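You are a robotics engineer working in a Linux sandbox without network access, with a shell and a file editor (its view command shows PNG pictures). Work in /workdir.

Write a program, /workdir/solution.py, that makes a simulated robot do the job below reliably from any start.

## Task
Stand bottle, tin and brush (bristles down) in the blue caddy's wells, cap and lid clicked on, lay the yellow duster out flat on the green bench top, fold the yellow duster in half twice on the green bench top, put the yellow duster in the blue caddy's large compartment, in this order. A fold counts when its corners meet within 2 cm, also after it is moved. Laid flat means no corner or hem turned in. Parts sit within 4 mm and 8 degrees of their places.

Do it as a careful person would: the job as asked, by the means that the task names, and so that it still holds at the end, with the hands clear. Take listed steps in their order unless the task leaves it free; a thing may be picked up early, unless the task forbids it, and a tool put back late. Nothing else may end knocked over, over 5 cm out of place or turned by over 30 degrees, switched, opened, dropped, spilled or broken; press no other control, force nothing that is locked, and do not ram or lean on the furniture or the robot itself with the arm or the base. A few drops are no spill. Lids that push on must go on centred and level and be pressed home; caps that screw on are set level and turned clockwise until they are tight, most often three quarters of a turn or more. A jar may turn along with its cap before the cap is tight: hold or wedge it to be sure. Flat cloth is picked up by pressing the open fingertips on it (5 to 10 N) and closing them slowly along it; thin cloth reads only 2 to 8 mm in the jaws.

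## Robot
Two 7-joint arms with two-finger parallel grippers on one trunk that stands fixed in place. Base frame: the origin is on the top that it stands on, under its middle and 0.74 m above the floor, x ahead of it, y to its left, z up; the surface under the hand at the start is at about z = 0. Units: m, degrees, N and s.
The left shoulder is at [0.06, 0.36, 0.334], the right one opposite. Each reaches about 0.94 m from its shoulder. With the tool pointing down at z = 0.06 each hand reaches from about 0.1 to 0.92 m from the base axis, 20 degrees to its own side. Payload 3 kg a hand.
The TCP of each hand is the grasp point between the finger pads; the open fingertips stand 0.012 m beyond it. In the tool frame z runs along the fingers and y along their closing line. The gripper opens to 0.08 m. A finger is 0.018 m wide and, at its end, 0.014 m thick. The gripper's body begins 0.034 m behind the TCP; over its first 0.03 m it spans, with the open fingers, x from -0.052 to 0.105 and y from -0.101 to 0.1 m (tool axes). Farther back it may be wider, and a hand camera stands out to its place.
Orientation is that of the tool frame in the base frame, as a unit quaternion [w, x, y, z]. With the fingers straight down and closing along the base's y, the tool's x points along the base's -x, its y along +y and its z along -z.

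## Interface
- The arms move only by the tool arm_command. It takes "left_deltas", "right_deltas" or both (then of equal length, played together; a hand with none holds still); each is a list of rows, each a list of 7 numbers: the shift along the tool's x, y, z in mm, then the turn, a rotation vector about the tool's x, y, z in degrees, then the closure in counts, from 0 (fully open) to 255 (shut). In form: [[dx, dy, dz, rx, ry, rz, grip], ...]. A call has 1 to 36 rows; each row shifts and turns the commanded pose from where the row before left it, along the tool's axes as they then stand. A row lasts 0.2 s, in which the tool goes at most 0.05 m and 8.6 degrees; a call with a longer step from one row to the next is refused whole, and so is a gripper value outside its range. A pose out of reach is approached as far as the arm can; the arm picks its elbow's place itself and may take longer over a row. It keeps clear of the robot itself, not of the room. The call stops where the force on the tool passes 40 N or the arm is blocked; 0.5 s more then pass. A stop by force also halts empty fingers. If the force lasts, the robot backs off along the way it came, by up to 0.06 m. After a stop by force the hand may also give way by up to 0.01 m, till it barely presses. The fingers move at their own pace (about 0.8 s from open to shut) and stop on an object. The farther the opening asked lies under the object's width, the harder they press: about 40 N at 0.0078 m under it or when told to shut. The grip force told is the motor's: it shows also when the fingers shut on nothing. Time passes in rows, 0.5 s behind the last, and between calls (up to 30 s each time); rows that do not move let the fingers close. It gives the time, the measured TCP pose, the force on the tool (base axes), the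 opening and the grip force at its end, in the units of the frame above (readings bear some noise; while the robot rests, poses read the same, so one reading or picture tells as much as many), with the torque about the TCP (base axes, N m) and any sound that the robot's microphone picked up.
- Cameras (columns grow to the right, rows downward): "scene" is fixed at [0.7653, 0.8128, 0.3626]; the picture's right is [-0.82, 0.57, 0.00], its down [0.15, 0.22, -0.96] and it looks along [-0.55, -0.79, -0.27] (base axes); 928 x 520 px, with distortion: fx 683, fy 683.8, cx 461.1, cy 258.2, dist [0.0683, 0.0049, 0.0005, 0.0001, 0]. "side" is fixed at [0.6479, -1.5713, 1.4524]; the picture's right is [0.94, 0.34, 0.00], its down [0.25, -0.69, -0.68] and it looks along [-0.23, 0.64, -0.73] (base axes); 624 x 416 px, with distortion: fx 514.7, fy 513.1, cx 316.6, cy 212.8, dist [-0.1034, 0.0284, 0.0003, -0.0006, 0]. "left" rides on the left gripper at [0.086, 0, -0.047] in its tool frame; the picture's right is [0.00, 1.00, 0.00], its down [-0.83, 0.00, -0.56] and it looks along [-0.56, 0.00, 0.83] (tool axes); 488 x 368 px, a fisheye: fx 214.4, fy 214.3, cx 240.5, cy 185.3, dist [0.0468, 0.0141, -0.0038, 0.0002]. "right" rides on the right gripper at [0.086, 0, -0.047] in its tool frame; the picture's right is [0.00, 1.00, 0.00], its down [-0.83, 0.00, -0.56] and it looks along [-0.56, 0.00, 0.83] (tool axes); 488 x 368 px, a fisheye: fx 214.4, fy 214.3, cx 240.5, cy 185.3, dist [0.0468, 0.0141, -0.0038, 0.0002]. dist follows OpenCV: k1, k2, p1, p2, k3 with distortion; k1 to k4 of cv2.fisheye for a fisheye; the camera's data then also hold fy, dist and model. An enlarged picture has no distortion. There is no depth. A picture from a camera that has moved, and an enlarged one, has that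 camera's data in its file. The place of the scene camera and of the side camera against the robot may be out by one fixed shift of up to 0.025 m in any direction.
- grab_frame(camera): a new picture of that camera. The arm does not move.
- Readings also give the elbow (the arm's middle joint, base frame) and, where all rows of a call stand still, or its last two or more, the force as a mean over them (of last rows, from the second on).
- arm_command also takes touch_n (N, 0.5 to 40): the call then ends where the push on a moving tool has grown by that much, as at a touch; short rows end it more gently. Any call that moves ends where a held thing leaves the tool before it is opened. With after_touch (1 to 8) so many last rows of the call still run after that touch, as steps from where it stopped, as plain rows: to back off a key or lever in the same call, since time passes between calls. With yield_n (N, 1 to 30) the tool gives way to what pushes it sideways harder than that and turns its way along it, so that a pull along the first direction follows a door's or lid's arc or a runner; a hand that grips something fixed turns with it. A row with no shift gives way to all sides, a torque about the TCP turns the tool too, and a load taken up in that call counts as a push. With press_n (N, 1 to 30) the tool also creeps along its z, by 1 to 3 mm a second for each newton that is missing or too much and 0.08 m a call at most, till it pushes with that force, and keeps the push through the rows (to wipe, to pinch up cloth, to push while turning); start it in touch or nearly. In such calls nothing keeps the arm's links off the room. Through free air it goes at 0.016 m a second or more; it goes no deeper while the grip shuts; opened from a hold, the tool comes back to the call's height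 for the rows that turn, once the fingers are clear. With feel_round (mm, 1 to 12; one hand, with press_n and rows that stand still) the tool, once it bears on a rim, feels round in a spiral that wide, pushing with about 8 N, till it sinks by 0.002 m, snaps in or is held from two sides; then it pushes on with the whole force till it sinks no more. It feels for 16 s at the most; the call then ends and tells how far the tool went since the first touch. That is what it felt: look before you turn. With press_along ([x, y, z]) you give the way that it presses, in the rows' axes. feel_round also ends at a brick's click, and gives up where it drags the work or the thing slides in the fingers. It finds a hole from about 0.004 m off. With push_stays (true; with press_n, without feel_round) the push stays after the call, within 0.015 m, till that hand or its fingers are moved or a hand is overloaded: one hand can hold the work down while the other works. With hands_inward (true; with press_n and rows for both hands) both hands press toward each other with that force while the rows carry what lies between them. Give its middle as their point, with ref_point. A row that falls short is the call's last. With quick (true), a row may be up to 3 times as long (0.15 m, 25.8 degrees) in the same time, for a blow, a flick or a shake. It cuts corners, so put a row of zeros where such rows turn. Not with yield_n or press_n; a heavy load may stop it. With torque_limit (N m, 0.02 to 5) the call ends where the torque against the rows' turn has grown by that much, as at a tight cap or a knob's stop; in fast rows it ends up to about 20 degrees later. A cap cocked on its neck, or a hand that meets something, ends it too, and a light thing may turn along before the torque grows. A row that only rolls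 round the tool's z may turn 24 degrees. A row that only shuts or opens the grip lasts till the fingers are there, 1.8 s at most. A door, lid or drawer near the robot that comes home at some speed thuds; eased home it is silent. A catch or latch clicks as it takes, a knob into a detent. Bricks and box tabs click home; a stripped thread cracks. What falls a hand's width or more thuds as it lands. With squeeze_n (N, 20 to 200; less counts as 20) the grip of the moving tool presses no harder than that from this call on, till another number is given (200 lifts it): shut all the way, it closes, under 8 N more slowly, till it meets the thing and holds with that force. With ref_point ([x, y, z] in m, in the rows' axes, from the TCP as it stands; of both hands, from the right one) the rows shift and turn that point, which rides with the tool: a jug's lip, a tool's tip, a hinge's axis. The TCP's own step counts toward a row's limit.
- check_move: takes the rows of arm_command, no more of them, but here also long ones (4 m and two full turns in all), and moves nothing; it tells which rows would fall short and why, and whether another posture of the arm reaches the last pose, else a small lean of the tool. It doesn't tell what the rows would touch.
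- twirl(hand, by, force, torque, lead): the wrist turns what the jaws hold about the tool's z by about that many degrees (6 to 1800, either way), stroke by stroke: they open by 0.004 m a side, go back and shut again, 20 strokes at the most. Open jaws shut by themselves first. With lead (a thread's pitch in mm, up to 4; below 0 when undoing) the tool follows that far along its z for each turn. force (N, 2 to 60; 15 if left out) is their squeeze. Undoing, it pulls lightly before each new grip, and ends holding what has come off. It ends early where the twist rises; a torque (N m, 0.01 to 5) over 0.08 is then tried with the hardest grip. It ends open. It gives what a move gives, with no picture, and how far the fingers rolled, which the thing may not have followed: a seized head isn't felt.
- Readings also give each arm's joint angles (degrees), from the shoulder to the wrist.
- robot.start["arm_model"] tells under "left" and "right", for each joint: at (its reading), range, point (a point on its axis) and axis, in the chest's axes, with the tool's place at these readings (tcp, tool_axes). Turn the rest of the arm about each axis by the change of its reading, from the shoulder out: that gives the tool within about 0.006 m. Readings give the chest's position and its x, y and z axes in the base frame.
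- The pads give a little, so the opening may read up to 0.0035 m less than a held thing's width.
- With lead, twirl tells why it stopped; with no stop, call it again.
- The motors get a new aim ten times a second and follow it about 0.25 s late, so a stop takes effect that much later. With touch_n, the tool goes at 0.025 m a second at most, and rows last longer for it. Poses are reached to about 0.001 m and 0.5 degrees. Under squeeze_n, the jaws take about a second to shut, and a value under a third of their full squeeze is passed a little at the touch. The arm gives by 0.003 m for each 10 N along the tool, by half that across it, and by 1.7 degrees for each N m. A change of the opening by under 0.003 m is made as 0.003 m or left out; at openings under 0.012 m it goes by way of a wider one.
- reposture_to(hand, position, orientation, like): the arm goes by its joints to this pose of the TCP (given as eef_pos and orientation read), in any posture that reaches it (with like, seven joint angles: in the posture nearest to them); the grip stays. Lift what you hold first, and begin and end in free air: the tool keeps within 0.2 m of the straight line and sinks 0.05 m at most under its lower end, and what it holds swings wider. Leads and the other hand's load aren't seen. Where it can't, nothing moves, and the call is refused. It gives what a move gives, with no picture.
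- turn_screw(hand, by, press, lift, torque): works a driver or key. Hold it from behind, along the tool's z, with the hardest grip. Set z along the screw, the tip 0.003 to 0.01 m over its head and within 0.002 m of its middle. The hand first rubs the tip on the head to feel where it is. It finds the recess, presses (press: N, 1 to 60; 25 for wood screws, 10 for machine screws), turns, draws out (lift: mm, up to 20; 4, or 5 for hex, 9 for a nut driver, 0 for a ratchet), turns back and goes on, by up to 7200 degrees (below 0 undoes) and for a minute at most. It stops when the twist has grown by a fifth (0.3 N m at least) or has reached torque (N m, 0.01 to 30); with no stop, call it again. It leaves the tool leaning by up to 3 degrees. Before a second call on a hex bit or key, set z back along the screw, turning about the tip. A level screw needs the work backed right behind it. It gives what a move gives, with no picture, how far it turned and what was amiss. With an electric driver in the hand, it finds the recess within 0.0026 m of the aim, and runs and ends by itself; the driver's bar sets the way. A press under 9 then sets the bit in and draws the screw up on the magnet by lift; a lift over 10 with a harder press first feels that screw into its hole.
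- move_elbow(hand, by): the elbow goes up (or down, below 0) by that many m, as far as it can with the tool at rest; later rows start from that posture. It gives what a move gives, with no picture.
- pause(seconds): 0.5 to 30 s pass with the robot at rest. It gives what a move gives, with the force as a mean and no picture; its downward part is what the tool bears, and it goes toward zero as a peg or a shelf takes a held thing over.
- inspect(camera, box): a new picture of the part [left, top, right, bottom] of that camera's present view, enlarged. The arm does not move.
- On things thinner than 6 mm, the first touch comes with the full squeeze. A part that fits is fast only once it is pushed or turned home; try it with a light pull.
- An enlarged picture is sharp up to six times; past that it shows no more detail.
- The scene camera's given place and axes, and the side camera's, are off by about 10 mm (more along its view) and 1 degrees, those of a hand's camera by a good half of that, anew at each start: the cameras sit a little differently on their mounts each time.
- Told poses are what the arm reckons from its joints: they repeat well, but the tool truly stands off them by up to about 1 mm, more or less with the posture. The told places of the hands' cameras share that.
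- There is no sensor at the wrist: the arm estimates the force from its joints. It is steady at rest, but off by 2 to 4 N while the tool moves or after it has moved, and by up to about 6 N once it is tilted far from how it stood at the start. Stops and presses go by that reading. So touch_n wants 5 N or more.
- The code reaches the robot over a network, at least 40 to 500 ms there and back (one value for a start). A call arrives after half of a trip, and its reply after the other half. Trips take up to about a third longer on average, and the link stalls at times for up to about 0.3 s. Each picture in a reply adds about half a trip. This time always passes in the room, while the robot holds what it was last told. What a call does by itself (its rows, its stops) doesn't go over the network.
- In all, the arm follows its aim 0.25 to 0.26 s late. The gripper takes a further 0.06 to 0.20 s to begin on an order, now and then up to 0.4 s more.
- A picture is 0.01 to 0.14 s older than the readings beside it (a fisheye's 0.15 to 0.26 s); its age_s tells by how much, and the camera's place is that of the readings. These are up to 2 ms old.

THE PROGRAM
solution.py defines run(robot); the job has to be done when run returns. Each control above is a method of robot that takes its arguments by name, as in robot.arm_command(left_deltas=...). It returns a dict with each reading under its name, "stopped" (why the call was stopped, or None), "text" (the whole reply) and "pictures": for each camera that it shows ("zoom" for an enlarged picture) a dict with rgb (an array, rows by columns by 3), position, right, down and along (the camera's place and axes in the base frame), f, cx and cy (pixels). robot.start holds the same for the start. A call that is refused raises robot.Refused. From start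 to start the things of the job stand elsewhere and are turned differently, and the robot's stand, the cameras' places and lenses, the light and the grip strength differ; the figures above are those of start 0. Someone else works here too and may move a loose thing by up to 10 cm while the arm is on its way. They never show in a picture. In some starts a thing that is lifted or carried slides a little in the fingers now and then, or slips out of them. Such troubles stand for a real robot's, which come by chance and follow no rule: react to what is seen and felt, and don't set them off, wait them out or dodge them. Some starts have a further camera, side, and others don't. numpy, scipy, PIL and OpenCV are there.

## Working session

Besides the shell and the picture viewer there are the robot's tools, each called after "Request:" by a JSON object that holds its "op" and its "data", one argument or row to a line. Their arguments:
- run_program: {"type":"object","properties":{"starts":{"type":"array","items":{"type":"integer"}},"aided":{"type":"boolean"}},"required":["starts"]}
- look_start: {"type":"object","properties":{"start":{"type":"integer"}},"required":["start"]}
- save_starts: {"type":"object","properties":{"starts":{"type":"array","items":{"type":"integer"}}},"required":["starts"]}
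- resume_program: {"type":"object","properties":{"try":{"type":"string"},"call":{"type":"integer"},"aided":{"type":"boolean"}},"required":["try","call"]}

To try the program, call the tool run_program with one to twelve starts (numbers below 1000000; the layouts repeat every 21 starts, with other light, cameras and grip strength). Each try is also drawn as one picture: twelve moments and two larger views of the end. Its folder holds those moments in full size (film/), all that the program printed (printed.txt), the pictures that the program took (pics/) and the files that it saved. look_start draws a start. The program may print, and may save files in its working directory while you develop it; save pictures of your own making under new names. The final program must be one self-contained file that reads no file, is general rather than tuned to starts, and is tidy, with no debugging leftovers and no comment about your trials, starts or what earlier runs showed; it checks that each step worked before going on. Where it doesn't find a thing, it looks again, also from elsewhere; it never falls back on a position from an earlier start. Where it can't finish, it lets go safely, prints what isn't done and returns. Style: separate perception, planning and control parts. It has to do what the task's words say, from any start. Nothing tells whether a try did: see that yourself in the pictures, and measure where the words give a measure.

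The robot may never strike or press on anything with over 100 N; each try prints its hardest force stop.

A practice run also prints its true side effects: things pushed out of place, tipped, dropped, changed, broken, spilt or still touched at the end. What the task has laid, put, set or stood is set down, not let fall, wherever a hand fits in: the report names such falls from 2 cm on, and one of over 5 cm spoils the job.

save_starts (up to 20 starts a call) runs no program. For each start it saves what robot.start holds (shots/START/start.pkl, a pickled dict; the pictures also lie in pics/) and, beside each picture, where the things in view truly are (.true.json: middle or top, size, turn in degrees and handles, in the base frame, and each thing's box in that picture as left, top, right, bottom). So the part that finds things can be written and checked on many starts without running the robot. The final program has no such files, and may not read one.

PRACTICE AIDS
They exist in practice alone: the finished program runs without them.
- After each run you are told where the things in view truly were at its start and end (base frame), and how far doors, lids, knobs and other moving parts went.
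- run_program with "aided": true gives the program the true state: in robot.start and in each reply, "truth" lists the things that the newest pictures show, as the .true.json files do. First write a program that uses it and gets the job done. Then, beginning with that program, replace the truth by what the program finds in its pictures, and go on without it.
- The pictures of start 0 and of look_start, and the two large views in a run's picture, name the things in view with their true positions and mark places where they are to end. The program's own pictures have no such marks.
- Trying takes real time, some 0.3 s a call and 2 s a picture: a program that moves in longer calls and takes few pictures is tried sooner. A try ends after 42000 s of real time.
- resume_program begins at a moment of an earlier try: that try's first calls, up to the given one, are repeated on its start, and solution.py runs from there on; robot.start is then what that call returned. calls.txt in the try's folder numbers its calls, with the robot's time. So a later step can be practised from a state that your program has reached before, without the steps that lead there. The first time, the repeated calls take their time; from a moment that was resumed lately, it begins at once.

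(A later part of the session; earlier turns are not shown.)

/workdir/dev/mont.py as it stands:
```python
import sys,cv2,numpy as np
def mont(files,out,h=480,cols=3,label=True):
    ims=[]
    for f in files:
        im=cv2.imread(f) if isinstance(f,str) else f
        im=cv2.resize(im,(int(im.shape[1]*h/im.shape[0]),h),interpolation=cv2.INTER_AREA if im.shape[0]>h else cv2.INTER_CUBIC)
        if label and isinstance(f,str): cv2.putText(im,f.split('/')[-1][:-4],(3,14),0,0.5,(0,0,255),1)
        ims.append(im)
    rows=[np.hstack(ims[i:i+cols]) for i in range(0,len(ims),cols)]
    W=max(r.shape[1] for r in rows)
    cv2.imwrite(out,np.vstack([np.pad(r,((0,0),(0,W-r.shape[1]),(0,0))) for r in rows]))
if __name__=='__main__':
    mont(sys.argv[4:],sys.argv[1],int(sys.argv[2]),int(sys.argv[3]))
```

```bash
cd /workdir; cat src/b_see.py
```

```text
# ======================================================================================
# Perception
# ======================================================================================

class Picture:
    """A hand camera's picture and its place.  `mount` is the error of the told place:
    a shift and a rotation vector in the camera's own axes."""

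    def __init__(self, data, mount, cast=(0.0, 0.0)):
        self.rgb = cv2.GaussianBlur(np.asarray(data['rgb'], np.float32), (0, 0), 0.9)
        self.told_origin = TO_BENCH @ data['position']
        self.told_axes = TO_BENCH @ np.column_stack([data['right'], data['down'], data['along']])
        self.focal = np.array([data['f'], data.get('fy', data['f'])])
        self.centre = np.array([data['cx'], data['cy']])
        self.bend = np.array([*data['dist'][::-1], 1.0]) if data.get('model') == 'fisheye' else None
        self.cast = np.array(cast)
        self.remount(mount)

    def remount(self, mount):
        self.origin = self.told_origin + self.told_axes @ mount[:3]
        self.axes = self.told_axes @ Rotation.from_rotvec(mount[3:]).as_matrix()

    def project(self, points):
        local = (points - self.origin) @ self.axes
        flat, depth = local[..., :2], local[..., 2:]
        if self.bend is None:
            return self.centre + self.focal * flat / np.maximum(depth, 1e-4)
        angle = np.arctan2(length(flat)[..., None], depth)
        return self.centre + self.focal * unit(flat) * angle * np.polyval(self.bend, angle ** 2)

    def rays(self, pixels):
        flat = (pixels - self.centre) / self.focal
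        if self.bend is None:
            return unit(np.column_stack([flat, np.ones(len(flat))])) @ self.axes.T
        angles = np.linspace(0, 1.5, 300)
        angle = np.interp(length(flat), angles * np.polyval(self.bend, angles ** 2), angles)
        return np.column_stack([unit(flat) * np.sin(angle)[:, None], np.cos(angle)]) @ self.axes.T

    def spot(self, pixels, z):
        """Where the rays of pixels meet a level plane."""
        rays = self.rays(pixels)
        return self.origin + rays * (z - self.origin[2]) / np.minimum(rays[:, 2:], -0.05)

    def pixel(self, point):
        """The size of a pixel at a point."""
        return length(point - self.origin) / self.focal[0]

    def shows(self, pixels):
        return ((pixels > 2) & (pixels < np.array(self.rgb.shape[1::-1]) - 3)).all(axis=-1)

    def sample(self, pixels):
        pixels = np.clip(pixels, -9999, 9999).astype(np.float32)
        return cv2.remap(self.rgb, pixels[..., 0], pixels[..., 1], cv2.INTER_LINEAR)

    def top_view(self, area, z, cell):
        """The picture laid on a level plane: rows run along v, columns along u."""
        u, v = np.meshgrid(np.arange(area[0], area[1], cell), np.arange(area[2], area[3], cell))
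        return self.sample(self.project(np.dstack([u, v, np.full_like(u, z)])))

    def mask(self, colour, rgb=None):
        rgb = self.rgb if rgb is None else rgb
        red, blue = np.moveaxis(tint(rgb) - self.cast, -1, 0)
        mask = COLOURS[colour](red, blue)
        if colour == 'cream':                # glare bleaches it
            mask |= (rgb[..., :2].min(axis=-1) > 240) & (rgb[..., 2] < rgb[..., 1] - 9)
        return mask.astype(np.uint8)


def tint(rgb):
    """Log of red and of blue over green, which shade hardly changes."""
    logs = np.log(rgb + 6.0)
    return logs[..., [0, 2]] - logs[..., [1]]


# Tints relative to that of the green bench top, which takes the camera's colour cast out.
COLOURS = {
    'green': lambda red, blue: (np.abs(red) < 0.15) & (np.abs(blue) < 0.12),
    'blue': lambda red, blue: (blue > 0.28) & (red < 0.2),
    'teal': lambda red, blue: (blue - red > 0.13) & (blue > 0.07) & (blue < 0.31) & (blue - red > 1.6 * blue - 0.15),
    'red': lambda red, blue: (red > 0.55) & (blue > 0.0),
    'wood': lambda red, blue: (red > 0.38) & (red < 0.8) & (blue > -0.38) & (blue < -0.05),
    'cream': lambda red, blue: (red > 0.26) & (red < 0.43) & (blue > -0.09) & (blue < 0.055),
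    'yellow': lambda red, blue: (red > 0.28) & (red < 0.75) & (blue < -0.22),
}


def bench_tint(picture):
    """The commonest greenish tint on the bench top."""
    tints = tint(picture.top_view(BENCH, 0.0, 0.005)).reshape(-1, 2)
    return np.median(tints[(tints[:, 0] < -0.1) & (tints[:, 1] < 0.0)], axis=0)


def blobs(mask, smallest):
    mask = cv2.morphologyEx(mask, cv2.MORPH_OPEN, np.ones((3, 3), np.uint8))
    contours, _ = cv2.findContours(mask, cv2.RETR_EXTERNAL, cv2.CHAIN_APPROX_NONE)
    contours = sorted(contours, key=cv2.contourArea, reverse=True)
    return [c[:, 0].astype(float) for c in contours if cv2.contourArea(c) >= smallest]


def solve(residuals, start, tolerance, rounds=3):
    """Gauss-Newton least squares that discounts residuals beyond the tolerance."""
    values = np.array(start, float)
    for _ in range(rounds):
        now = residuals(values)
        slopes = np.column_stack([residuals(values + step) - now for step in 1e-5 * np.eye(len(values))]) / 1e-5
        weights = 1 / np.sqrt(1 + (now / tolerance) ** 2)
        values -= np.linalg.lstsq(slopes * weights[:, None], now * weights, rcond=1e-6)[0]
    return values


# ---- the caddy, which also serves to calibrate the camera's mount

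def caddy_edges():
    """Points on the caddy's edges, their level outward normals, and whether they are on a well."""
    def box(half, count):
        ends = corners(*half, 0.0)
        share = np.linspace(0.12, 0.88, count)[:, None]
        sides = [(a, b) for a, b in zip(ends, np.roll(ends, -1, axis=0))]
        return (np.vstack([a + share * (b - a) for a, b in sides]),
                np.repeat([unit(a + b) for a, b in sides], count, axis=0))

    def circle(radius):
        return ring(radius, 0.0, 48), ring(1.0, 0.0, 48)

    rims = [(box(CADDY_HALF, 24), (0, 0, 0.0228), 1, False)]
    for name, outer, inner, z in (('bottle', circle(0.0240), circle(0.0175), 0.0261),
                                  ('tin', circle(0.0299), circle(0.0246), 0.0179)):
        rims += [(outer, (*PARTS[name].well, z), 1, True), (inner, (*PARTS[name].well, z), -1, True)]
    rims.append((box((0.0356, 0.0116), 8), (*PARTS['brush'].well, 0.0183), -1, True))
    return (np.vstack([points + middle for (points, _), middle, _, _ in rims]),
            np.vstack([side * normals for (_, normals), _, side, _ in rims]),
            np.concatenate([np.full(len(points), well) for (points, _), _, _, well in rims]))


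CADDY_POINTS, CADDY_NORMALS, CADDY_ON_WELL = caddy_edges()


def find_caddy(picture):
    """The caddy's rough place, from its blue outline and the dark wells at one end."""
    cell = 0.002
    for outline in blobs(picture.mask('blue', picture.top_view(BENCH, CADDY_RIM, cell)), 0.03 / cell ** 2):
        middle, size, angle = cv2.minAreaRect((outline * cell + BENCH[::2]).astype(np.float32))
        if np.abs(np.sort(size) / 2 - CADDY_HALF).max() < 0.018:
            yaw = angle if size[0] < size[1] else angle + 90
            places = [Place(*middle, 0.0, wrap(yaw + flip)) for flip in (0, 180)]
            return min(places, key=lambda place: picture.mask('blue', picture.sample(
                picture.project(place.carry(CADDY_POINTS[CADDY_ON_WELL]))[None])).sum())
    return None


def match_caddy(picture, place, reach):
    """Looks for each caddy edge within reach of where it should be.  Returns the function
    that gives, for any place of the caddy, how far the edges that were found lie from it."""
    points, normals = place.carry(CADDY_POINTS), CADDY_NORMALS @ place.axes.T
    pixels = picture.project(points)
    along = unit(picture.project(points + 1e-4 * np.cross(normals, UP)) - pixels)
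    across = along @ [[0, -1], [1, 0]]
    scale = ((picture.project(points + 1e-4 * normals) - pixels) * across).sum(axis=1) / 1e-4
    across, scale = across * np.sign(scale)[:, None], np.abs(scale)

    facing = (unit(picture.origin - points) * normals).sum(axis=1)
    to_green, to_blue, to_dark = (0, 0.7, -0.7), (-0.4, 0, 0.9), (-0.58, -0.58, -0.58)
    change = np.where(CADDY_ON_WELL[:, None], np.where(facing[:, None] < 0, to_blue, to_dark), to_green)
    share = np.linspace(-1, 1, 61)
    lines = pixels[:, None] + across[:, None] * (np.maximum(reach * scale, 2.5)[:, None] * share)[..., None]
    rise = sum(picture.sample(lines + (side * along + 0.7 * across)[:, None])
               - picture.sample(lines + (side * along - 0.7 * across)[:, None]) for side in (-1.5, 0, 1.5)) / 3
    strength = (rise * change[:, None]).sum(axis=2)
    best = np.argmax(strength * np.exp(-0.5 * share ** 2), axis=1)
    rows = np.arange(len(best))
    found = ((strength[rows, best] > 2.5) & (np.abs(share[best]) < 0.95) & picture.shows(lines).all(axis=1)
             & ((facing < -0.1) | ((facing > 0.1) & CADDY_ON_WELL)))
    if reach > 0.004:
        found &= ~CADDY_ON_WELL
    edges, across = lines[rows, best][found], across[found]
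    metres = picture.pixel(points[found])
    return lambda at: ((picture.project(at.carry(CADDY_POINTS[found])) - edges) * across).sum(axis=1) * metres


def calibrate(pictures, caddy):
    """Fits the camera's mount and the caddy's place to pictures from several sides."""
    values = np.array([0, 0, 0, 0, 0, 0, caddy.u, caddy.v, caddy.yaw])

    def apply(fit):
        for picture in pictures:
            picture.remount(fit[:6])
        return Place(fit[6], fit[7], 0.0, fit[8])

    for reach in (0.02, 0.01, 0.005, 0.002, 0.0015, 0.001):
        matches = [match_caddy(picture, apply(values), reach) for picture in pictures]

        def residuals(fit):
            place = apply(fit)
            return np.concatenate([match(place) for match in matches] + [0.02 * fit[:3], 0.02 * fit[3:6]])
        values = solve(residuals, values, 0.3 * reach)
    return values[:6], apply(values), np.median(np.abs(residuals(values)))


def track_caddy(picture, caddy):
    """The caddy's place as this picture shows it, or None if it isn't about where it was."""
    best, most = None, 50
    for reaches in ((0.003, 0.002, 0.001), (0.015, 0.007, 0.003, 0.002, 0.001)):
        values = np.array(caddy[:4])
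        for reach in reaches:
            match = match_caddy(picture, Place(*values), reach)
            values = solve(lambda fit: np.r_[match(Place(*fit)), 10 * fit[2], 0.0005 * (fit[3] - caddy.yaw)],
                           values, 0.15 * reach)
        place = Place(values[0], values[1], 0.0, values[3])
        misses = np.abs(match(place))
        hits = (misses < max(0.0003, 0.5 * picture.pixel(place.point))).sum()
        if hits > max(most, 0.55 * len(misses)):
            best, most = place, hits
    return best


# ---- the parts

Sighting = namedtuple('Sighting', 'place misfit')
DIRECTIONS = heading(np.arange(0, 360, 5))


def patch_misfit(picture, outline, name):
    """Returns the function that gives, for any place of a part, how far each point of a blob's outline
    lies outside the part's coloured patch, and by how much the patch is wider than the blob."""
    rays = picture.rays(outline[::len(outline) // 60 + 1])
    sight = unit(rays.mean(axis=0))
    side = unit(np.cross(sight, picture.axes[:, 0]))
    frame = np.column_stack([side, np.cross(sight, side), sight])

    def spread(vectors):
        local = vectors @ frame
        return (local[:, :2] / local[:, 2:]) @ DIRECTIONS

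    seen = spread(rays) + 1 / picture.focal[0]

    def misfit(place):
        patch = place.carry(PARTS[name].patch) - picture.origin
        extents, distance = spread(patch), length(patch.mean(axis=0))
        outside = (seen - extents.max(axis=0)).max(axis=1)
        wider = np.ptp(extents, axis=0) - np.ptp(seen, axis=0)
        if name == 'bottle':
            for end, outward in zip(np.split(np.arange(len(patch)), 2), (-1, 1)):
                if outward * patch[end[0]] @ place.axes[:, 2] < 0:
                    outside = np.maximum(outside, -(seen - extents[end].max(axis=0)).max(axis=1))
            facing = ((PARTS[name].patch * [1, 1, 0]) @ place.axes.T * patch).sum(axis=1) < 0
            wider = np.ptp(extents[facing if facing.any() else slice(None)], axis=0) - np.ptp(seen, axis=0)
            wider -= np.clip(wider, 0, 0.004 / distance)
        return outside * distance, wider * distance

    return misfit


def fit_part(picture, outline, name, posture):
    """Fits a part, resting as `posture` says, to a blob: its place on the bench and its turn."""
    middle = posture.carry(PARTS[name].patch).mean(axis=0)
    if name == 'bottle':
        axis = posture.axes[:, 2]
        middle -= 0.012 * unit(np.cross(axis, np.cross(picture.rays(outline).mean(axis=0), axis)))
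    spot = picture.spot(outline, middle[2]).mean(axis=0)
    place = posture._replace(u=posture.u + spot[0] - middle[0], v=posture.v + spot[1] - middle[1])
    free = ('u', 'v') if name != 'brush' and posture.upright else ('u', 'v', 'yaw')
    misfit = patch_misfit(picture, outline, name)
    values = [getattr(place, key) for key in free]
    for tolerance in (0.004, 0.0005):
        values = solve(lambda fit: misfit(place._replace(**dict(zip(free, fit))))[0], values, tolerance)
    place = place._replace(**dict(zip(free, values)))
    outside, wider = misfit(place)
    return Sighting(place, np.abs(outside).mean() + np.abs(wider).mean() / 4)


def floor_under(picture, name, place, caddy):
    """The height of what a part rests on: the caddy's floor, the bare bench, or else the board."""
    if in_caddy(place.point, caddy):
        return CADDY_FLOOR
    hull = place.carry(PARTS[name].hull)
    foot = hull[hull[:, 2] < hull[:, 2].min() + 0.012]
    around = (foot + 0.006 * unit((foot - foot.mean(axis=0)) * [1, 1, 0])) * [1, 1, 0]
    outline = cv2.convexHull(picture.project(hull).astype(np.float32))
    pixels = [pixel for pixel in picture.project(around) if cv2.pointPolygonTest(outline, tuple(pixel), False) < 0]
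    green = picture.mask('green', picture.sample(np.array([pixels]))).mean() if pixels else 1.0
    return 0.0 if green > 0.4 or in_caddy(place.point, caddy, 0.1) else BOARD_TOP


def explain_blob(picture, outline, name, caddy):
    """The likeliest way for a part to show as this blob: standing, in or on its well, or lying."""
    part, turns = PARTS[name], (0, 60, 120)

    def rest(posture):
        place = fit_part(picture, outline, name, posture).place
        floor = floor_under(picture, name, place, caddy)
        return fit_part(picture, outline, name, place._replace(z=posture.z + floor))

    fits = [rest(Place(0, 0, 0, yaw)) for yaw in (turns if name == 'brush' else turns[:1])]
    if length(fits[0].place.point - seat_of(name, caddy).point) < 0.15:
        fits += [fit_part(picture, outline, name, Place(0, 0, z, caddy.yaw)) for z in (part.seat, part.mouth)]
    best = min(fits, key=lambda fit: fit.misfit)
    if name != 'lid' and best.misfit > 0.0003 + 0.5 * picture.pixel(best.place.point):
        on_side = dict(roll=90) if name == 'brush' else dict(tilt=90)
        lying = min((rest(Place(0, 0, part.width / 2, yaw, **on_side)) for yaw in turns), key=lambda fit: fit.misfit)
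        return lying if 1.5 * lying.misfit < best.misfit else best
    return best


def see_parts(picture, names, caddy):
    """The places of those of the named parts that a picture shows."""
    seen = []
    for colour in {PARTS[name].colour for name in names}:
        rivals = [name for name in PARTS if PARTS[name].colour == colour]
        for outline in blobs(picture.mask(colour), 25):
            spot = picture.spot(outline, 0.03).mean(axis=0)
            pixel = picture.pixel(spot)
            size = 2 * cv2.minEnclosingCircle(outline.astype(np.float32))[1] * pixel
            if on_bench(spot) and 0.018 < size < 0.11 and picture.shows(outline).all():
                fits = {name: explain_blob(picture, outline, name, caddy) for name in rivals}
                name = min(fits, key=lambda name: fits[name].misfit)
                if name in names and fits[name].misfit < 0.0012 + 0.6 * pixel:
                    seen.append((fits[name].misfit, name, fits[name].place))
    return {name: place for _, name, place in sorted(seen, reverse=True)}


# ---- the duster

Tip = namedtuple('Tip', 'point legs angle')             # legs: the outline's directions away from it
Quad = namedtuple('Quad', 'corners sides dent')         # dent: how far the outline strays from the sides


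def duster_outline(picture, z):
    """The outline of the largest yellow blob on the bench, taken to lie at a height:
    anticlockwise, with a point to each millimetre."""
    for outline in blobs(picture.mask('yellow'), 150):
        points = picture.spot(outline, z)[::-1, :2]
        if on_bench(points.mean(axis=0)):
            points = (points + np.roll(points, 1, axis=0) + np.roll(points, -1, axis=0)) / 3
            points = points if cv2.contourArea(points.astype(np.float32), True) > 0 else points[::-1]
            way = np.cumsum(length(points - np.roll(points, 1, axis=0)))
            return np.column_stack([np.interp(np.arange(0, way[-1], 0.001), way, x, period=way[-1]) for x in points.T])
    return None


def middle_of(outline):
    moments = cv2.moments((1000 * outline).astype(np.float32))
    return np.array([moments['m10'], moments['m01']]) / moments['m00'] / 1000


def find_tips(outline):
    """The outline's sharp outward corners."""
    def ahead(steps):
        return np.roll(outline, -steps, axis=0)

    legs = np.stack([unit(ahead(23) - ahead(6)), unit(ahead(-23) - ahead(-6))], axis=1)
    chords = unit(ahead(10) - outline), unit(ahead(-10) - outline)
    sharpness = np.where((left_of(chords[0]) * chords[1]).sum(axis=1) > 0, (chords[0] * chords[1]).sum(axis=1), -1)
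    peaks = sharpness >= np.max([np.roll(sharpness, steps) for steps in range(-15, 16)], axis=0)
    angles = np.degrees(np.arccos(np.clip((legs[:, 0] * legs[:, 1]).sum(axis=1), -1, 1)))
    return [Tip(outline[i], legs[i], angles[i]) for i in np.flatnonzero(peaks & (sharpness > -0.65) & (angles < 112))]


def fit_quad(outline):
    """The outline's four outermost corners, anticlockwise from that toward -u and -v."""
    box = cv2.boxPoints(cv2.minAreaRect((1000 * outline).astype(np.float32)))
    along, across = unit(box[1] - box[0]), unit(box[2] - box[1])
    diagonals = np.array([-along - across, along - across, along + across, across - along])
    ends = outline[np.argmax(outline @ diagonals.T, axis=0)]
    ends = np.roll(ends, -np.argmin(ends.sum(axis=1)), axis=0)
    frame = (1000 * ends).astype(np.float32)
    dent = max(abs(cv2.pointPolygonTest(frame, tuple(1000 * point), True)) for point in outline[::3]) / 1000
    return Quad(ends, length(np.roll(ends, -1, axis=0) - ends), dent)


def side_toward(quad, way):
    """The ends, anticlockwise, of the side that faces a bearing."""
    first = np.argmax(unit(np.roll(quad.corners, -1, axis=0) - quad.corners) @ left_of(heading(way)))
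    return quad.corners[first], quad.corners[(first + 1) % 4]


def crossing(outline, point, inward):
    """Where a line through a point enters the outline, and where it leaves it."""
    depths = (outline - point)[np.abs((outline - point) @ left_of(inward)) < 0.01] @ inward
    return point + depths.min() * inward, point + depths.max() * inward


def duster_is_gone(picture, outline):
    """Whether bare bench now shows where the duster's border lay."""
    border = outline + 0.008 * left_of(unit(np.roll(outline, -5, axis=0) - np.roll(outline, 5, axis=0)))
    pixels = picture.project(np.column_stack([border, np.zeros(len(border))]))
    colours = picture.sample(pixels[picture.shows(pixels)][None]) if picture.shows(pixels).any() else None
    return colours is not None and picture.mask('green', colours).sum() > 0.4 * picture.mask('yellow', colours).sum()
```

```bash
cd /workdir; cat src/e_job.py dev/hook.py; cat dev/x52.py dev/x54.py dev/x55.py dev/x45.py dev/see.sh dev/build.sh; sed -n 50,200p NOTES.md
```

```text
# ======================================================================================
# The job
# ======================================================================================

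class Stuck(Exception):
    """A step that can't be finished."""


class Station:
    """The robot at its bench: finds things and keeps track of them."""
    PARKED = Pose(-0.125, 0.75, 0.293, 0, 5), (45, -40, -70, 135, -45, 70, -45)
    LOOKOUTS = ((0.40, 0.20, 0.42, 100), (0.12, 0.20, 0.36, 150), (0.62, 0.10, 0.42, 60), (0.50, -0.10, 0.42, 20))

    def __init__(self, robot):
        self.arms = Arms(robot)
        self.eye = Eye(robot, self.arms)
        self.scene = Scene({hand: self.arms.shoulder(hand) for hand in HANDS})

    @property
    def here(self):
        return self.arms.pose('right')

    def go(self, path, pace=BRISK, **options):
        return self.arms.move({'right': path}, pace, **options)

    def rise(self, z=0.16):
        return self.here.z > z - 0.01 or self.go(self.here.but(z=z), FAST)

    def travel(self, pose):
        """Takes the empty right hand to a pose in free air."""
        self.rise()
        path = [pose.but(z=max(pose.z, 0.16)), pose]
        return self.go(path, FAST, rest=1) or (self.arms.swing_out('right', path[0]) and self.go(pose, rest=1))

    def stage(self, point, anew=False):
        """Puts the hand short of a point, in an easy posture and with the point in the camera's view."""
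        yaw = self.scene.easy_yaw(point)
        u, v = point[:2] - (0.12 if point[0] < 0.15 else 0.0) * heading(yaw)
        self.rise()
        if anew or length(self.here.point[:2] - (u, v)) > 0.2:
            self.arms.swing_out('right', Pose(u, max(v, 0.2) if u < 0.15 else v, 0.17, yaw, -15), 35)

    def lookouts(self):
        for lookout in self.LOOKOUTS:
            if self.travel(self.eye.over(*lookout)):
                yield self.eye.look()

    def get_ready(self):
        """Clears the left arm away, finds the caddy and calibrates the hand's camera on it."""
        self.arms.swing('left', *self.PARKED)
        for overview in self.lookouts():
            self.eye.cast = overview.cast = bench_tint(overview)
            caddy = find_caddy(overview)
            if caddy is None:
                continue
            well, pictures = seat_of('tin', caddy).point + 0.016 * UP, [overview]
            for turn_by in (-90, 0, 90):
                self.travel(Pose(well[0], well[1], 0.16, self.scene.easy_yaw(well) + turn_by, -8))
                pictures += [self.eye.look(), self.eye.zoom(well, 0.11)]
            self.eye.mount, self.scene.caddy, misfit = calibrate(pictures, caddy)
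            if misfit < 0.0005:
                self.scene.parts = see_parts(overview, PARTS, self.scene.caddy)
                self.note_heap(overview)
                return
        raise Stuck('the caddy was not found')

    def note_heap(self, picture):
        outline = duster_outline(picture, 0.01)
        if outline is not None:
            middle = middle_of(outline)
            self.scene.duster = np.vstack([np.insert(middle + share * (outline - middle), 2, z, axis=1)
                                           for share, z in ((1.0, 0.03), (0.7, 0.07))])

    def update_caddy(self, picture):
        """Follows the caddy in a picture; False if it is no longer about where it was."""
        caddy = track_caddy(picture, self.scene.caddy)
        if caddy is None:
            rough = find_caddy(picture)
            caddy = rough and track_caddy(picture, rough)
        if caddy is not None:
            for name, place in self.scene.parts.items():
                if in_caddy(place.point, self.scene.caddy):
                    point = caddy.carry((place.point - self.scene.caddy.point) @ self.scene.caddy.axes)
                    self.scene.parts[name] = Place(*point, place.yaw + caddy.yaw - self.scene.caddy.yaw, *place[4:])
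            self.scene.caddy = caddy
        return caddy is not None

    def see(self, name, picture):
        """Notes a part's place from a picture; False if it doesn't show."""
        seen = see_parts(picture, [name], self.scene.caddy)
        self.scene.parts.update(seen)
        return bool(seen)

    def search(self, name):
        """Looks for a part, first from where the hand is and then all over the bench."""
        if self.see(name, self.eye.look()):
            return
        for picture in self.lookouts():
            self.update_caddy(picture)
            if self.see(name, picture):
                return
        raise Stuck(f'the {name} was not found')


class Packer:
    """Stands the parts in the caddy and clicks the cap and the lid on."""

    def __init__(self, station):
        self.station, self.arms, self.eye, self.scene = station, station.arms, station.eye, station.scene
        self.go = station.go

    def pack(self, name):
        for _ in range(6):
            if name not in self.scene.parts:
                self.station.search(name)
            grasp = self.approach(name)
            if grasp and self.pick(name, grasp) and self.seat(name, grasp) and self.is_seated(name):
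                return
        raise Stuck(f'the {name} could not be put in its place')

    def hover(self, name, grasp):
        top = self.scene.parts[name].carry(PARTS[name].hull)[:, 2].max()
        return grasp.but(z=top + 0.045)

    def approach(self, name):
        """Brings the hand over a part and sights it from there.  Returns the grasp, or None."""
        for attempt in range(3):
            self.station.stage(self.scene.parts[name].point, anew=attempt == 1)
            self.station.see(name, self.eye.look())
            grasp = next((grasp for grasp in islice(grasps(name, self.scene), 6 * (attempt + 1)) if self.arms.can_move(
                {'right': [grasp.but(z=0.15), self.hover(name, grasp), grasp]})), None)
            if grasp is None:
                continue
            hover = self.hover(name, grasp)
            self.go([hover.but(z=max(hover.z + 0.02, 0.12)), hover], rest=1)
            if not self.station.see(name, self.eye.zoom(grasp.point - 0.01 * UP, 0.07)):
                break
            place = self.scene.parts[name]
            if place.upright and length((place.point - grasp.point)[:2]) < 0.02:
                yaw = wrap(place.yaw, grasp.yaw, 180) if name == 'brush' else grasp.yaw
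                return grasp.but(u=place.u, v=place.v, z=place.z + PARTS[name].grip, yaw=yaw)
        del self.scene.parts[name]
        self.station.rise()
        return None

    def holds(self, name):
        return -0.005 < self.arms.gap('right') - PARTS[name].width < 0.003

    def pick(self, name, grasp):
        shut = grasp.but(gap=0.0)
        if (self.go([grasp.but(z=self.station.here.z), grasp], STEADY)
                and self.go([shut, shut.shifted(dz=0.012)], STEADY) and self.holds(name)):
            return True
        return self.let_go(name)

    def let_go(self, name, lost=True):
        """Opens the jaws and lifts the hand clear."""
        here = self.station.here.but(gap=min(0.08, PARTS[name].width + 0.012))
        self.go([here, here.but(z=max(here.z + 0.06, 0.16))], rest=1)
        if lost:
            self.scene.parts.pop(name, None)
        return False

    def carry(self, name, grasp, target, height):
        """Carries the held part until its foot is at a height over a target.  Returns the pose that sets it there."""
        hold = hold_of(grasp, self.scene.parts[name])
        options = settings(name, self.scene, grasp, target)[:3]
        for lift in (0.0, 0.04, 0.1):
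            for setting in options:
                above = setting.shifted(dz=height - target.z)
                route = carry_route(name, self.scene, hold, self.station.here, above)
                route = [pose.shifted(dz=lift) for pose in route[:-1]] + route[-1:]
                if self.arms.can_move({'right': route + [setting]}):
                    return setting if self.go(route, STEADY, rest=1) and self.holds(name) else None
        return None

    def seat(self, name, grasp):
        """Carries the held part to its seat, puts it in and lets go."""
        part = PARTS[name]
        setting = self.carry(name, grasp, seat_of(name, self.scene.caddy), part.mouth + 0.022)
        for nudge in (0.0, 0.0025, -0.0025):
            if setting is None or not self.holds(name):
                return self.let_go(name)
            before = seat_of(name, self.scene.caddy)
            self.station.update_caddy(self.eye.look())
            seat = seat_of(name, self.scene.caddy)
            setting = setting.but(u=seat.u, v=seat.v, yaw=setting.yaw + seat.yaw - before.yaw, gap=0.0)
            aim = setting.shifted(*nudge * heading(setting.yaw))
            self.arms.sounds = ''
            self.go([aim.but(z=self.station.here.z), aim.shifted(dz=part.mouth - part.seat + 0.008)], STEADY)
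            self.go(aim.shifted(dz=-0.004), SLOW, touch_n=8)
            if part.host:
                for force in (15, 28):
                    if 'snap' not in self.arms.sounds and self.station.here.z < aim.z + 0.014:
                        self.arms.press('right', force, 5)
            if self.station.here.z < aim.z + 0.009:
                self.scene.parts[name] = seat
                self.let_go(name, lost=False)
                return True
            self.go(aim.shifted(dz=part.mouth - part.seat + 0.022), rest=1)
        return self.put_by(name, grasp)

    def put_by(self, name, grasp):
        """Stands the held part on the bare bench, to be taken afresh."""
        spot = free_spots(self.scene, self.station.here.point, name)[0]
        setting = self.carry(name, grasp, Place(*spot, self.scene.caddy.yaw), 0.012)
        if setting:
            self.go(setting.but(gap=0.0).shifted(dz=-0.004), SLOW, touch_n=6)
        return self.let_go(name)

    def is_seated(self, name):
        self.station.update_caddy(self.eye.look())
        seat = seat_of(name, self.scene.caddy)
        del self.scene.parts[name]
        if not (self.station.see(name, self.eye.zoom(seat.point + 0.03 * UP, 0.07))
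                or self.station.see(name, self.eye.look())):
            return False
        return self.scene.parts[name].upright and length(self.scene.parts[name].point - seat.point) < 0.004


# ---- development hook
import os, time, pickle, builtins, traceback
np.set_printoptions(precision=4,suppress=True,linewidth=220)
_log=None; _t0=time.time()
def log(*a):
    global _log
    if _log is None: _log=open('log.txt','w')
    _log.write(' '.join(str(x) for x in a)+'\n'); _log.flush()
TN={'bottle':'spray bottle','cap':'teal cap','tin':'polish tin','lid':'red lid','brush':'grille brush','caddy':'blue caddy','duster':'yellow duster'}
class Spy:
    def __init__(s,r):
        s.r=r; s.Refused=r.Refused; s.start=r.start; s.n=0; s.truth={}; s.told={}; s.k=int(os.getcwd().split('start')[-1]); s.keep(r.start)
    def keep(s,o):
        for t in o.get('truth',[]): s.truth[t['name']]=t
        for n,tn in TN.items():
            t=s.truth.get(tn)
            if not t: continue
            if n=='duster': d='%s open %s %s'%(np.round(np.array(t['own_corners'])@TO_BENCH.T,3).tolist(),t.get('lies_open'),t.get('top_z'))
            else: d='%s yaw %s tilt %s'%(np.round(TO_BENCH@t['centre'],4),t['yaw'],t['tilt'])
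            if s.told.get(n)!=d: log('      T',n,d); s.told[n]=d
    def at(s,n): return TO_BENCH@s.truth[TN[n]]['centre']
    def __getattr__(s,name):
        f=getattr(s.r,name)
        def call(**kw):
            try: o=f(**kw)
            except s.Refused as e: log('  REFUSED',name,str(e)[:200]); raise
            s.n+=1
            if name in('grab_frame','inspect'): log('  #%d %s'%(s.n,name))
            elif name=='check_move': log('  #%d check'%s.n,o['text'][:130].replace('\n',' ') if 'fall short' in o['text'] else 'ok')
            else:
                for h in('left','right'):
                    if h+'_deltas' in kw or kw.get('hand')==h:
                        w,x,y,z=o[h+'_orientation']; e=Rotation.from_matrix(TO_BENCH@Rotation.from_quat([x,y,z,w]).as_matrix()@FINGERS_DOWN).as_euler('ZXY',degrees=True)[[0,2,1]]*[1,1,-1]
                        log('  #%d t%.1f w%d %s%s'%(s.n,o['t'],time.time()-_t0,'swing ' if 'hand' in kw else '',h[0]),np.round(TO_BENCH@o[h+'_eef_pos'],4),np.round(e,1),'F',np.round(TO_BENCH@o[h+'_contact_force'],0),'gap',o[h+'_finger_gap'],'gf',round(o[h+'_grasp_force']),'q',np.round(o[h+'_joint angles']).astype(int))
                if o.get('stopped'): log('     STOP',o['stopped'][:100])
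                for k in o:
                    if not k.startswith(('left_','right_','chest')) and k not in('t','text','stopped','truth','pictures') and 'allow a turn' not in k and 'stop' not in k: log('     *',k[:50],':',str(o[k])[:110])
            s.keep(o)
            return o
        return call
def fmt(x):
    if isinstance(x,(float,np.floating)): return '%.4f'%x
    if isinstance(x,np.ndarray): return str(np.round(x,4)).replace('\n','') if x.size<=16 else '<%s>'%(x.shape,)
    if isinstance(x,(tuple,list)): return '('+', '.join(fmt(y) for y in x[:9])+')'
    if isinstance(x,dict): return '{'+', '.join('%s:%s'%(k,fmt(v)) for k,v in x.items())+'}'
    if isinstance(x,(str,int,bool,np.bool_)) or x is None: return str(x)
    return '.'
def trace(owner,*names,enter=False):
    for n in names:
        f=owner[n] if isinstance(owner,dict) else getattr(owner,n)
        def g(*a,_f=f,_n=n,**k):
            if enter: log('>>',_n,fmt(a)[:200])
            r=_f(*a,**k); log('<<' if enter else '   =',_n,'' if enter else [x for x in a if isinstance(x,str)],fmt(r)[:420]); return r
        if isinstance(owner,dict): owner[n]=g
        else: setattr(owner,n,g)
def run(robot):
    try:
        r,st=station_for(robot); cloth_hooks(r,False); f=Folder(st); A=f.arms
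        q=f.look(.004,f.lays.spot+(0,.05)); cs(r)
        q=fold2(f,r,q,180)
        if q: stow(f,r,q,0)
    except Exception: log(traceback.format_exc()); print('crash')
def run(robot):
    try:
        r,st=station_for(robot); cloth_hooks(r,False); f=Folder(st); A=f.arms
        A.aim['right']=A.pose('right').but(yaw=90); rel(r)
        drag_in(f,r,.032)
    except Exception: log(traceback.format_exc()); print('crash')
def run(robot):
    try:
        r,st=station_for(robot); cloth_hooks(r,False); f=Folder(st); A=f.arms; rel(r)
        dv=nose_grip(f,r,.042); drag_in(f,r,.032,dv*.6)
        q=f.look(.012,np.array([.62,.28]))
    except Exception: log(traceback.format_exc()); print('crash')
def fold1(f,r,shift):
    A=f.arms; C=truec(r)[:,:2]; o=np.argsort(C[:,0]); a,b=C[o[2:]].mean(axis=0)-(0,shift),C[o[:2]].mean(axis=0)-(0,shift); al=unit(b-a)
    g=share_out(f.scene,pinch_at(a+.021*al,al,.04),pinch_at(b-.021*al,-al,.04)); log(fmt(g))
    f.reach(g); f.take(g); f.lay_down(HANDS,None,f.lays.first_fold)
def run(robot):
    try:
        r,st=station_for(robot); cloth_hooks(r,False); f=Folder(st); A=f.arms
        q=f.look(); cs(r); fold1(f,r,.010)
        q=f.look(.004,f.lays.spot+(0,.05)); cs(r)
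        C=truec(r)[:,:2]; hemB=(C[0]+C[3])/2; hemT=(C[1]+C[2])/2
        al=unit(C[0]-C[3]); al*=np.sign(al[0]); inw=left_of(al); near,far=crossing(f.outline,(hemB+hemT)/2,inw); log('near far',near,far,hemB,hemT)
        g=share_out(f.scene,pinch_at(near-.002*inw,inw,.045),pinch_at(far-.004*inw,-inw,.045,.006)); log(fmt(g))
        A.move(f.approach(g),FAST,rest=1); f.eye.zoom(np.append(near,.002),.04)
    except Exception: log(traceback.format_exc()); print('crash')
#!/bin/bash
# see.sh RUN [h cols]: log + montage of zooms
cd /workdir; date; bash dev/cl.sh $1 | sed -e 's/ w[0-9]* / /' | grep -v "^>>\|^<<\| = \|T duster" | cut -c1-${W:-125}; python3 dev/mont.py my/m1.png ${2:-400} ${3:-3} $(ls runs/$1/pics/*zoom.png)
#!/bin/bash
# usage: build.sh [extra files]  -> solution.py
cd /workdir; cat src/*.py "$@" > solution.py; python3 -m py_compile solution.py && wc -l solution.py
```

```bash
cd /workdir; ls runs | tail -5; cat runs/054_start8/log.txt | cut -c1-220; tail -5 runs/054_start8/calls.txt | cut -c1-200; grep -n "T duster\|C \|#" runs/052_start8/log.txt | cut -c1-200 | sed -n 1,70p
```

```text
051_start8
052_start8
053_start8
054_start8
055_start8
      T bottle [-0.07    0.1407  0.051 ] yaw 134.0 tilt 0
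      T cap [0.0007 0.1492 0.02  ] yaw 134.0 tilt 0
      T tin [-0.0325  0.2249  0.025 ] yaw 134.0 tilt 0
      T lid [-0.0311  0.3055  0.014 ] yaw 134.0 tilt 0
      T brush [-0.0297  0.3705  0.025 ] yaw 134.0 tilt 0
      T caddy [0.6201 0.2397 0.013 ] yaw 135.0 tilt 0
      T duster [[0.168, 0.25, 0.013], [0.165, 0.25, 0.013], [0.163, 0.252, 0.003], [0.167, 0.255, 0.001]] open 0.25 0.02
   REL  [[2, 0, -3, 1], [-1, -1, 0, 3], [6, 6, -4, -6]] at [0.166 0.252 0.008] max3 13 max2 6
  #1 t186.6 w49 r [0.4554 0.2839 0.0717] [ 90.    5.2 -25.1] F [-1.  2.  0.] gap 0.0036 gf 8 q [ 21  28   1 121  27  50 -45]
      T duster [[0.363, 0.216, 0.016], [0.353, 0.214, 0.015], [0.348, 0.214, 0.002], [0.352, 0.216, 0.001]] open 0.21 0.075
  #2 inspect
   REL mid [[9, -1, -6, -2], [1, -1, -1, 1], [8, 6, -7, -8]] at [0.354 0.215 0.008] max3 21 max2 15
  #3 t191.2 w92 r [0.6703 0.2859 0.0363] [ 90.2   4.8 -24.9] F [-0.  1.  0.] gap 0.0036 gf 8 q [  9  48  -6  89  22  65 -55]
      T duster [[0.554, 0.217, 0.019], [0.543, 0.221, 0.02], [0.537, 0.218, 0.008], [0.54, 0.219, 0.006]] open 0.24 0.041
   REL in [[10, 0, -7, -3], [-2, 2, 0, 0], [6, 7, -5, -7]] at [0.543 0.219 0.013] max3 20 max2 17
  #4 t193.5 w111 r [0.6914 0.2905 0.0818] [ 90.2   4.7 -25.2] F [-1.  2. -2.] gap 0.0297 gf 0 q [  8  46  -6  85  20  72 -54]
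      T duster [[0.554, 0.217, 0.019], [0.542, 0.22, 0.02], [0.537, 0.218, 0.007], [0.54, 0.219, 0.006]] open 0.27 0.024
   REL free [[10, -1, -7, -3], [-2, 1, 0, 1], [6, 7, -6, -7]] at [0.543 0.219 0.013] max3 21 max2 17
  #5 inspect
91 186.6 s arm_command
92 187.2 s inspect
93 191.2 s arm_command
94 193.5 s arm_command
95 194.0 s inspect
6:      T duster [[0.47, 0.254, 0.003], [0.467, 0.247, 0.001], [0.17, 0.248, 0.005], [0.173, 0.252, 0.004]] open 0.5 0.015
7:  #1 t141.8 w9 l [0.0997 0.5395 0.2201] [-34.9  -0.   -0.3] F [ 0.  0. -0.] gap 0.0798 gf 0 q [-20 -18  28 155  13  42 -82]
8:  #1 t141.8 w9 r [0.2768 0.3592 0.3254] [132.6  20.   -0.1] F [ 1. -2. -1.] gap 0.0801 gf 0 q [ 49  14   2  99 -12  84 -33]
9:  #2 grab_frame
10:  #3 inspect
13:   C  [[470, 254, 3], [467, 247, 1], [170, 248, 5], [173, 252, 4]] top 0.015
16:  #4 t146.9 w22 l [0.458  0.3785 0.0608] [-90.3  -5.3   2.5] F [-1. -0. -1.] gap 0.0417 gf 0 q [  2  56  43  91 -38  53 -78]
17:  #4 t146.9 w22 r [0.4538 0.2674 0.0599] [89.9  0.1 -2.5] F [-0. -0. -1.] gap 0.042 gf 0 q [ 36  23  -8 135  14  24 -29]
19:  #5 t148.7 w27 l [0.4581 0.3797 0.0193] [-90.2  -5.    2.2] F [-0. -0.  1.] gap 0.0417 gf 0 q [  1  62  44  89 -46  52 -75]
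20:  #5 t148.7 w27 r [0.4537 0.2703 0.0185] [89.8  0.1 -2.5] F [ 0.  2. -1.] gap 0.042 gf 0 q [ 34  30  -6 132  16  19 -31]
21:      T duster [[0.471, 0.255, 0.003], [0.467, 0.247, 0.001], [0.17, 0.248, 0.005], [0.173, 0.252, 0.004]] open 0.5 0.016
22:  #6 inspect
23:  #7 t151.9 w50 l [0.4465 0.3798 0.0145] [-90.4  -4.6   2. ] F [ 2. -2.  9.] gap 0.0126 gf 0 q [  0  61  44  92 -46  50 -74]
24:  #7 t151.9 w50 r [0.4424 0.271  0.0145] [89.6 -0.2 -2.6] F [3. 1. 8.] gap 0.0129 gf 1 q [ 35  30  -5 133  17  18 -30]
25:      T duster [[0.448, 0.257, 0.001], [0.447, 0.252, 0.011], [0.175, 0.251, 0.006], [0.178, 0.255, 0.005]] open 0.47 0.019
26:  #8 t153.9 w62 l [0.4408 0.3794 0.0144] [-90.6  -4.6   2.1] F [ 2. -0.  7.] gap 0.0104 gf 27 q [ -1  60  44  94 -47  49 -74]
27:  #8 t153.9 w62 r [0.4366 0.271  0.0148] [89.3 -0.1 -2.4] F [3. 1. 4.] gap 0.0048 gf 28 q [ 36  30  -5 133  17  18 -29]
28:      T duster [[0.438, 0.257, 0.001], [0.437, 0.262, 0.011], [0.175, 0.251, 0.006], [0.178, 0.255, 0.005]] open 0.45 0.023
29:  #9 inspect
30:   C shut [[438, 257, 1], [437, 262, 11], [175, 251, 6], [178, 255, 5]] top 0.023
31:  #10 t156.7 w81 l [0.4127 0.3799 0.0567] [-90.6  -4.8   2.3] F [ 0. -0. -0.] gap 0.0104 gf 26 q [ -6  53  47 103 -44  49 -74]
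32:  #10 t156.7 w81 r [0.409  0.27   0.0566] [89.4  0.1 -2.5] F [ 0.  2. -2.] gap 0.0045 gf 28 q [ 40  23  -7 137  14  22 -24]
33:      T duster [[0.409, 0.255, 0.043], [0.41, 0.26, 0.053], [0.175, 0.251, 0.006], [0.178, 0.255, 0.005]] open 0.41 0.063
34:  #11 inspect
35:   C lift [[409, 255, 43], [410, 260, 53], [175, 251, 6], [178, 255, 5]] top 0.063
36:  #12 t160.9 w112 l [0.2013 0.3806 0.0239] [-90.5  -4.6  -0.3] F [ 0. -2.  1.] gap 0.0104 gf 26 q [-24  34  44 144 -58  22 -63]
37:  #12 t160.9 w112 r [0.2017 0.2691 0.0249] [89.5 -0.3 -0. ] F [-1.  2.  2.] gap 0.0048 gf 28 q [ 61  27  -4 137   6  16   8]
38:      T duster [[0.204, 0.255, 0.012], [0.203, 0.26, 0.022], [0.163, 0.254, 0.005], [0.168, 0.257, 0.003]] open 0.26 0.032
39:   C down [[204, 255, 12], [203, 260, 22], [163, 254, 5], [168, 257, 3]] top 0.032
40:  #13 t163.0 w126 l [0.1795 0.3815 0.0601] [-90.5  -4.6  -0.3] F [1. 0. 0.] gap 0.0445 gf 0 q [-34  26  54 151 -50  22 -70]
41:  #13 t163.0 w126 r [0.1802 0.2677 0.0589] [89.4 -0.2  0.4] F [ 0.  1. -2.] gap 0.0445 gf 0 q [ 64  22  -5 138   4  20  11]
42:      T duster [[0.182, 0.254, 0.024], [0.177, 0.258, 0.018], [0.164, 0.253, 0.002], [0.168, 0.255, 0.001]] open 0.27 0.024
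43:  #14 inspect
44:   C free [[182, 254, 24], [177, 258, 18], [164, 253, 2], [168, 255, 1]] top 0.024
45:  #15 t168.9 w157 l [0.1766 0.3808 0.0604] [-90.4  -4.7  -0.2] F [ 1.  1. -0.] gap 0.0 gf 22 q [-35  26  55 151 -50  22 -70]
46:  #15 t168.9 w157 r [0.1768 0.2698 0.0608] [89.5 -0.3 -0.1] F [ 0.  1. -2.] gap 0.0 gf 22 q [ 66  22  -6 137   6  21  10]
47:      T duster [[0.168, 0.252, 0.013], [0.166, 0.251, 0.013], [0.163, 0.252, 0.003], [0.168, 0.255, 0.001]] open 0.27 0.018
48:  #16 inspect
49:   C ironed [[168, 252, 13], [166, 251, 13], [163, 252, 3], [168, 255, 1]] top 0.018
50:  #17 t172.3 w166 l [0.1002 0.5402 0.2191] [-35.   -0.2   0. ] F [-1. -0.  0.] gap 0.0798 gf 0 q [-117   28  121  153  -33   48  -48]
51:  #17 t172.3 w166 r [0.1968 0.3714 0.3257] [135.2  20.   -0.1] F [-2. -0. -2.] gap 0.0798 gf 0 q [ 63  19  -6  93  -9  86 -31]
52:  #18 grab_frame
53:  #19 inspect
57:  #20 t176.7 w177 r [0.3052 0.3145 0.0599] [85.2 -0.2 -2.9] F [ 0.  1. -0.] gap 0.0378 gf 0 q [ 55  26 -10 131  17  24 -10]
58:  #21 t178.1 w182 r [0.3048 0.3156 0.0213] [85.7  0.4 -3.1] F [-0.  1.  0.] gap 0.0378 gf 0 q [ 52  31  -7 129  19  21 -12]
59:  #22 inspect
60:  #23 t181.5 w197 r [0.2942 0.3169 0.0149] [85.9 -0.2 -3. ] F [5. 1. 7.] gap 0.0134 gf 7 q [ 53  32  -6 129  19  20 -11]
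61:      T duster [[0.172, 0.252, 0.013], [0.17, 0.252, 0.013], [0.166, 0.252, 0.003], [0.17, 0.255, 0.001]] open 0.25 0.019
62:  #24 t183.3 w211 r [0.2887 0.3171 0.0151] [85.6  0.  -2.9] F [2. 2. 5.] gap 0.0106 gf 27 q [ 54  32  -6 128  19  20 -10]
63:      T duster [[0.168, 0.25, 0.013], [0.165, 0.25, 0.013], [0.163, 0.252, 0.003], [0.167, 0.255, 0.001]] open 0.25 0.02
64:  #25 inspect
65:   C shut [[168, 250, 13], [165, 250, 13], [163, 252, 3], [167, 255, 1]] top 0.02
66:  #26 t187.4 w240 r [0.4955 0.2846 0.097 ] [90.   4.9 -0.1] F [-2.  2. -1.] gap 0.0039 gf 8 q [ 41  23 -17 127   8  36 -27]
67:      T duster [[0.431, 0.214, 0.015], [0.422, 0.213, 0.014], [0.419, 0.214, 0.003], [0.423, 0.216, 0.001]] open 0.16 0.101
68:  #27 inspect
69:   C mid [[431, 214, 15], [422, 213, 14], [419, 214, 3], [423, 216, 1]] top 0.101
70:  #28 t191.5 w270 r [0.667  0.286  0.0282] [90.  5.  0.] F [-1. -0.  2.] gap 0.0045 gf 10 q [ 24  42 -16 106  13  38 -44]
71:      T duster [[0.556, 0.215, 0.02], [0.542, 0.218, 0.021], [0.537, 0.217, 0.007], [0.54, 0.218, 0.005]] open 0.24 0.037
72:  #29 inspect
73:   C in [[556, 215, 20], [542, 218, 21], [537, 217, 7], [540, 218, 5]] top 0.037
74:  #30 t194.7 w295 r [0.6821 0.2862 0.0794] [90.1  5.3  0.2] F [-0.  2. -3.] gap 0.0305 gf 0 q [ 25  38 -19 105  12  43 -44]
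75:      T duster [[0.555, 0.214, 0.02], [0.542, 0.218, 0.02], [0.537, 0.217, 0.007], [0.541, 0.218, 0.005]] open 0.26 0.023
76:   C free [[555, 214, 20], [542, 218, 20], [537, 217, 7], [541, 218, 5]] top 0.023
77:  #31 t197.1 w300 l [0.0999 0.5406 0.2197] [-35.   -0.2   0. ] F [-1. -1.  0.] gap 0.0798 gf 0 q [-117   29  121  153  -34   48  -48]
78:  #31 t197.1 w300 r [0.6155 0.3478 0.3265] [101.4  19.7  -0.4] F [-2.  0. -2.] gap 0.0801 gf 0 q [ 35  30 -22  78  -2  89 -42]
79:  #32 t198.6 w303 swing r [0.6144 0.3491 0.3264] [101.4  20.2   0.1] F [-1.  1. -2.] gap 0.0801 gf 0 q [ 30  29 -14  78  -6  89 -39]
80:  #33 grab_frame
81:  #34 inspect
84:  #35 inspect
```

```bash
cd /workdir; ls runs/055_start8/pics runs/052_start8/pics | grep png | tr '\n' ' '; python3 dev/mont.py my/m1.png 500 3 $(ls runs/052_start8/pics/*zoom.png | sed -n '5,7p') $(ls runs/055_start8/pics/*zoom.png | tail -3)
```

```text
091_right.png 092_zoom.png 096_zoom.png 099_zoom.png 102_zoom.png 105_zoom.png 108_zoom.png 110_right.png 111_zoom.png 115_zoom.png 118_zoom.png 120_zoom.png 123_zoom.png 128_right.png 129_zoom.png 130_zoom.png 112_zoom.png 113_zoom.png 119_zoom.png 121_zoom.png 125_zoom.png 127_right.png 129_zoom.png 
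```

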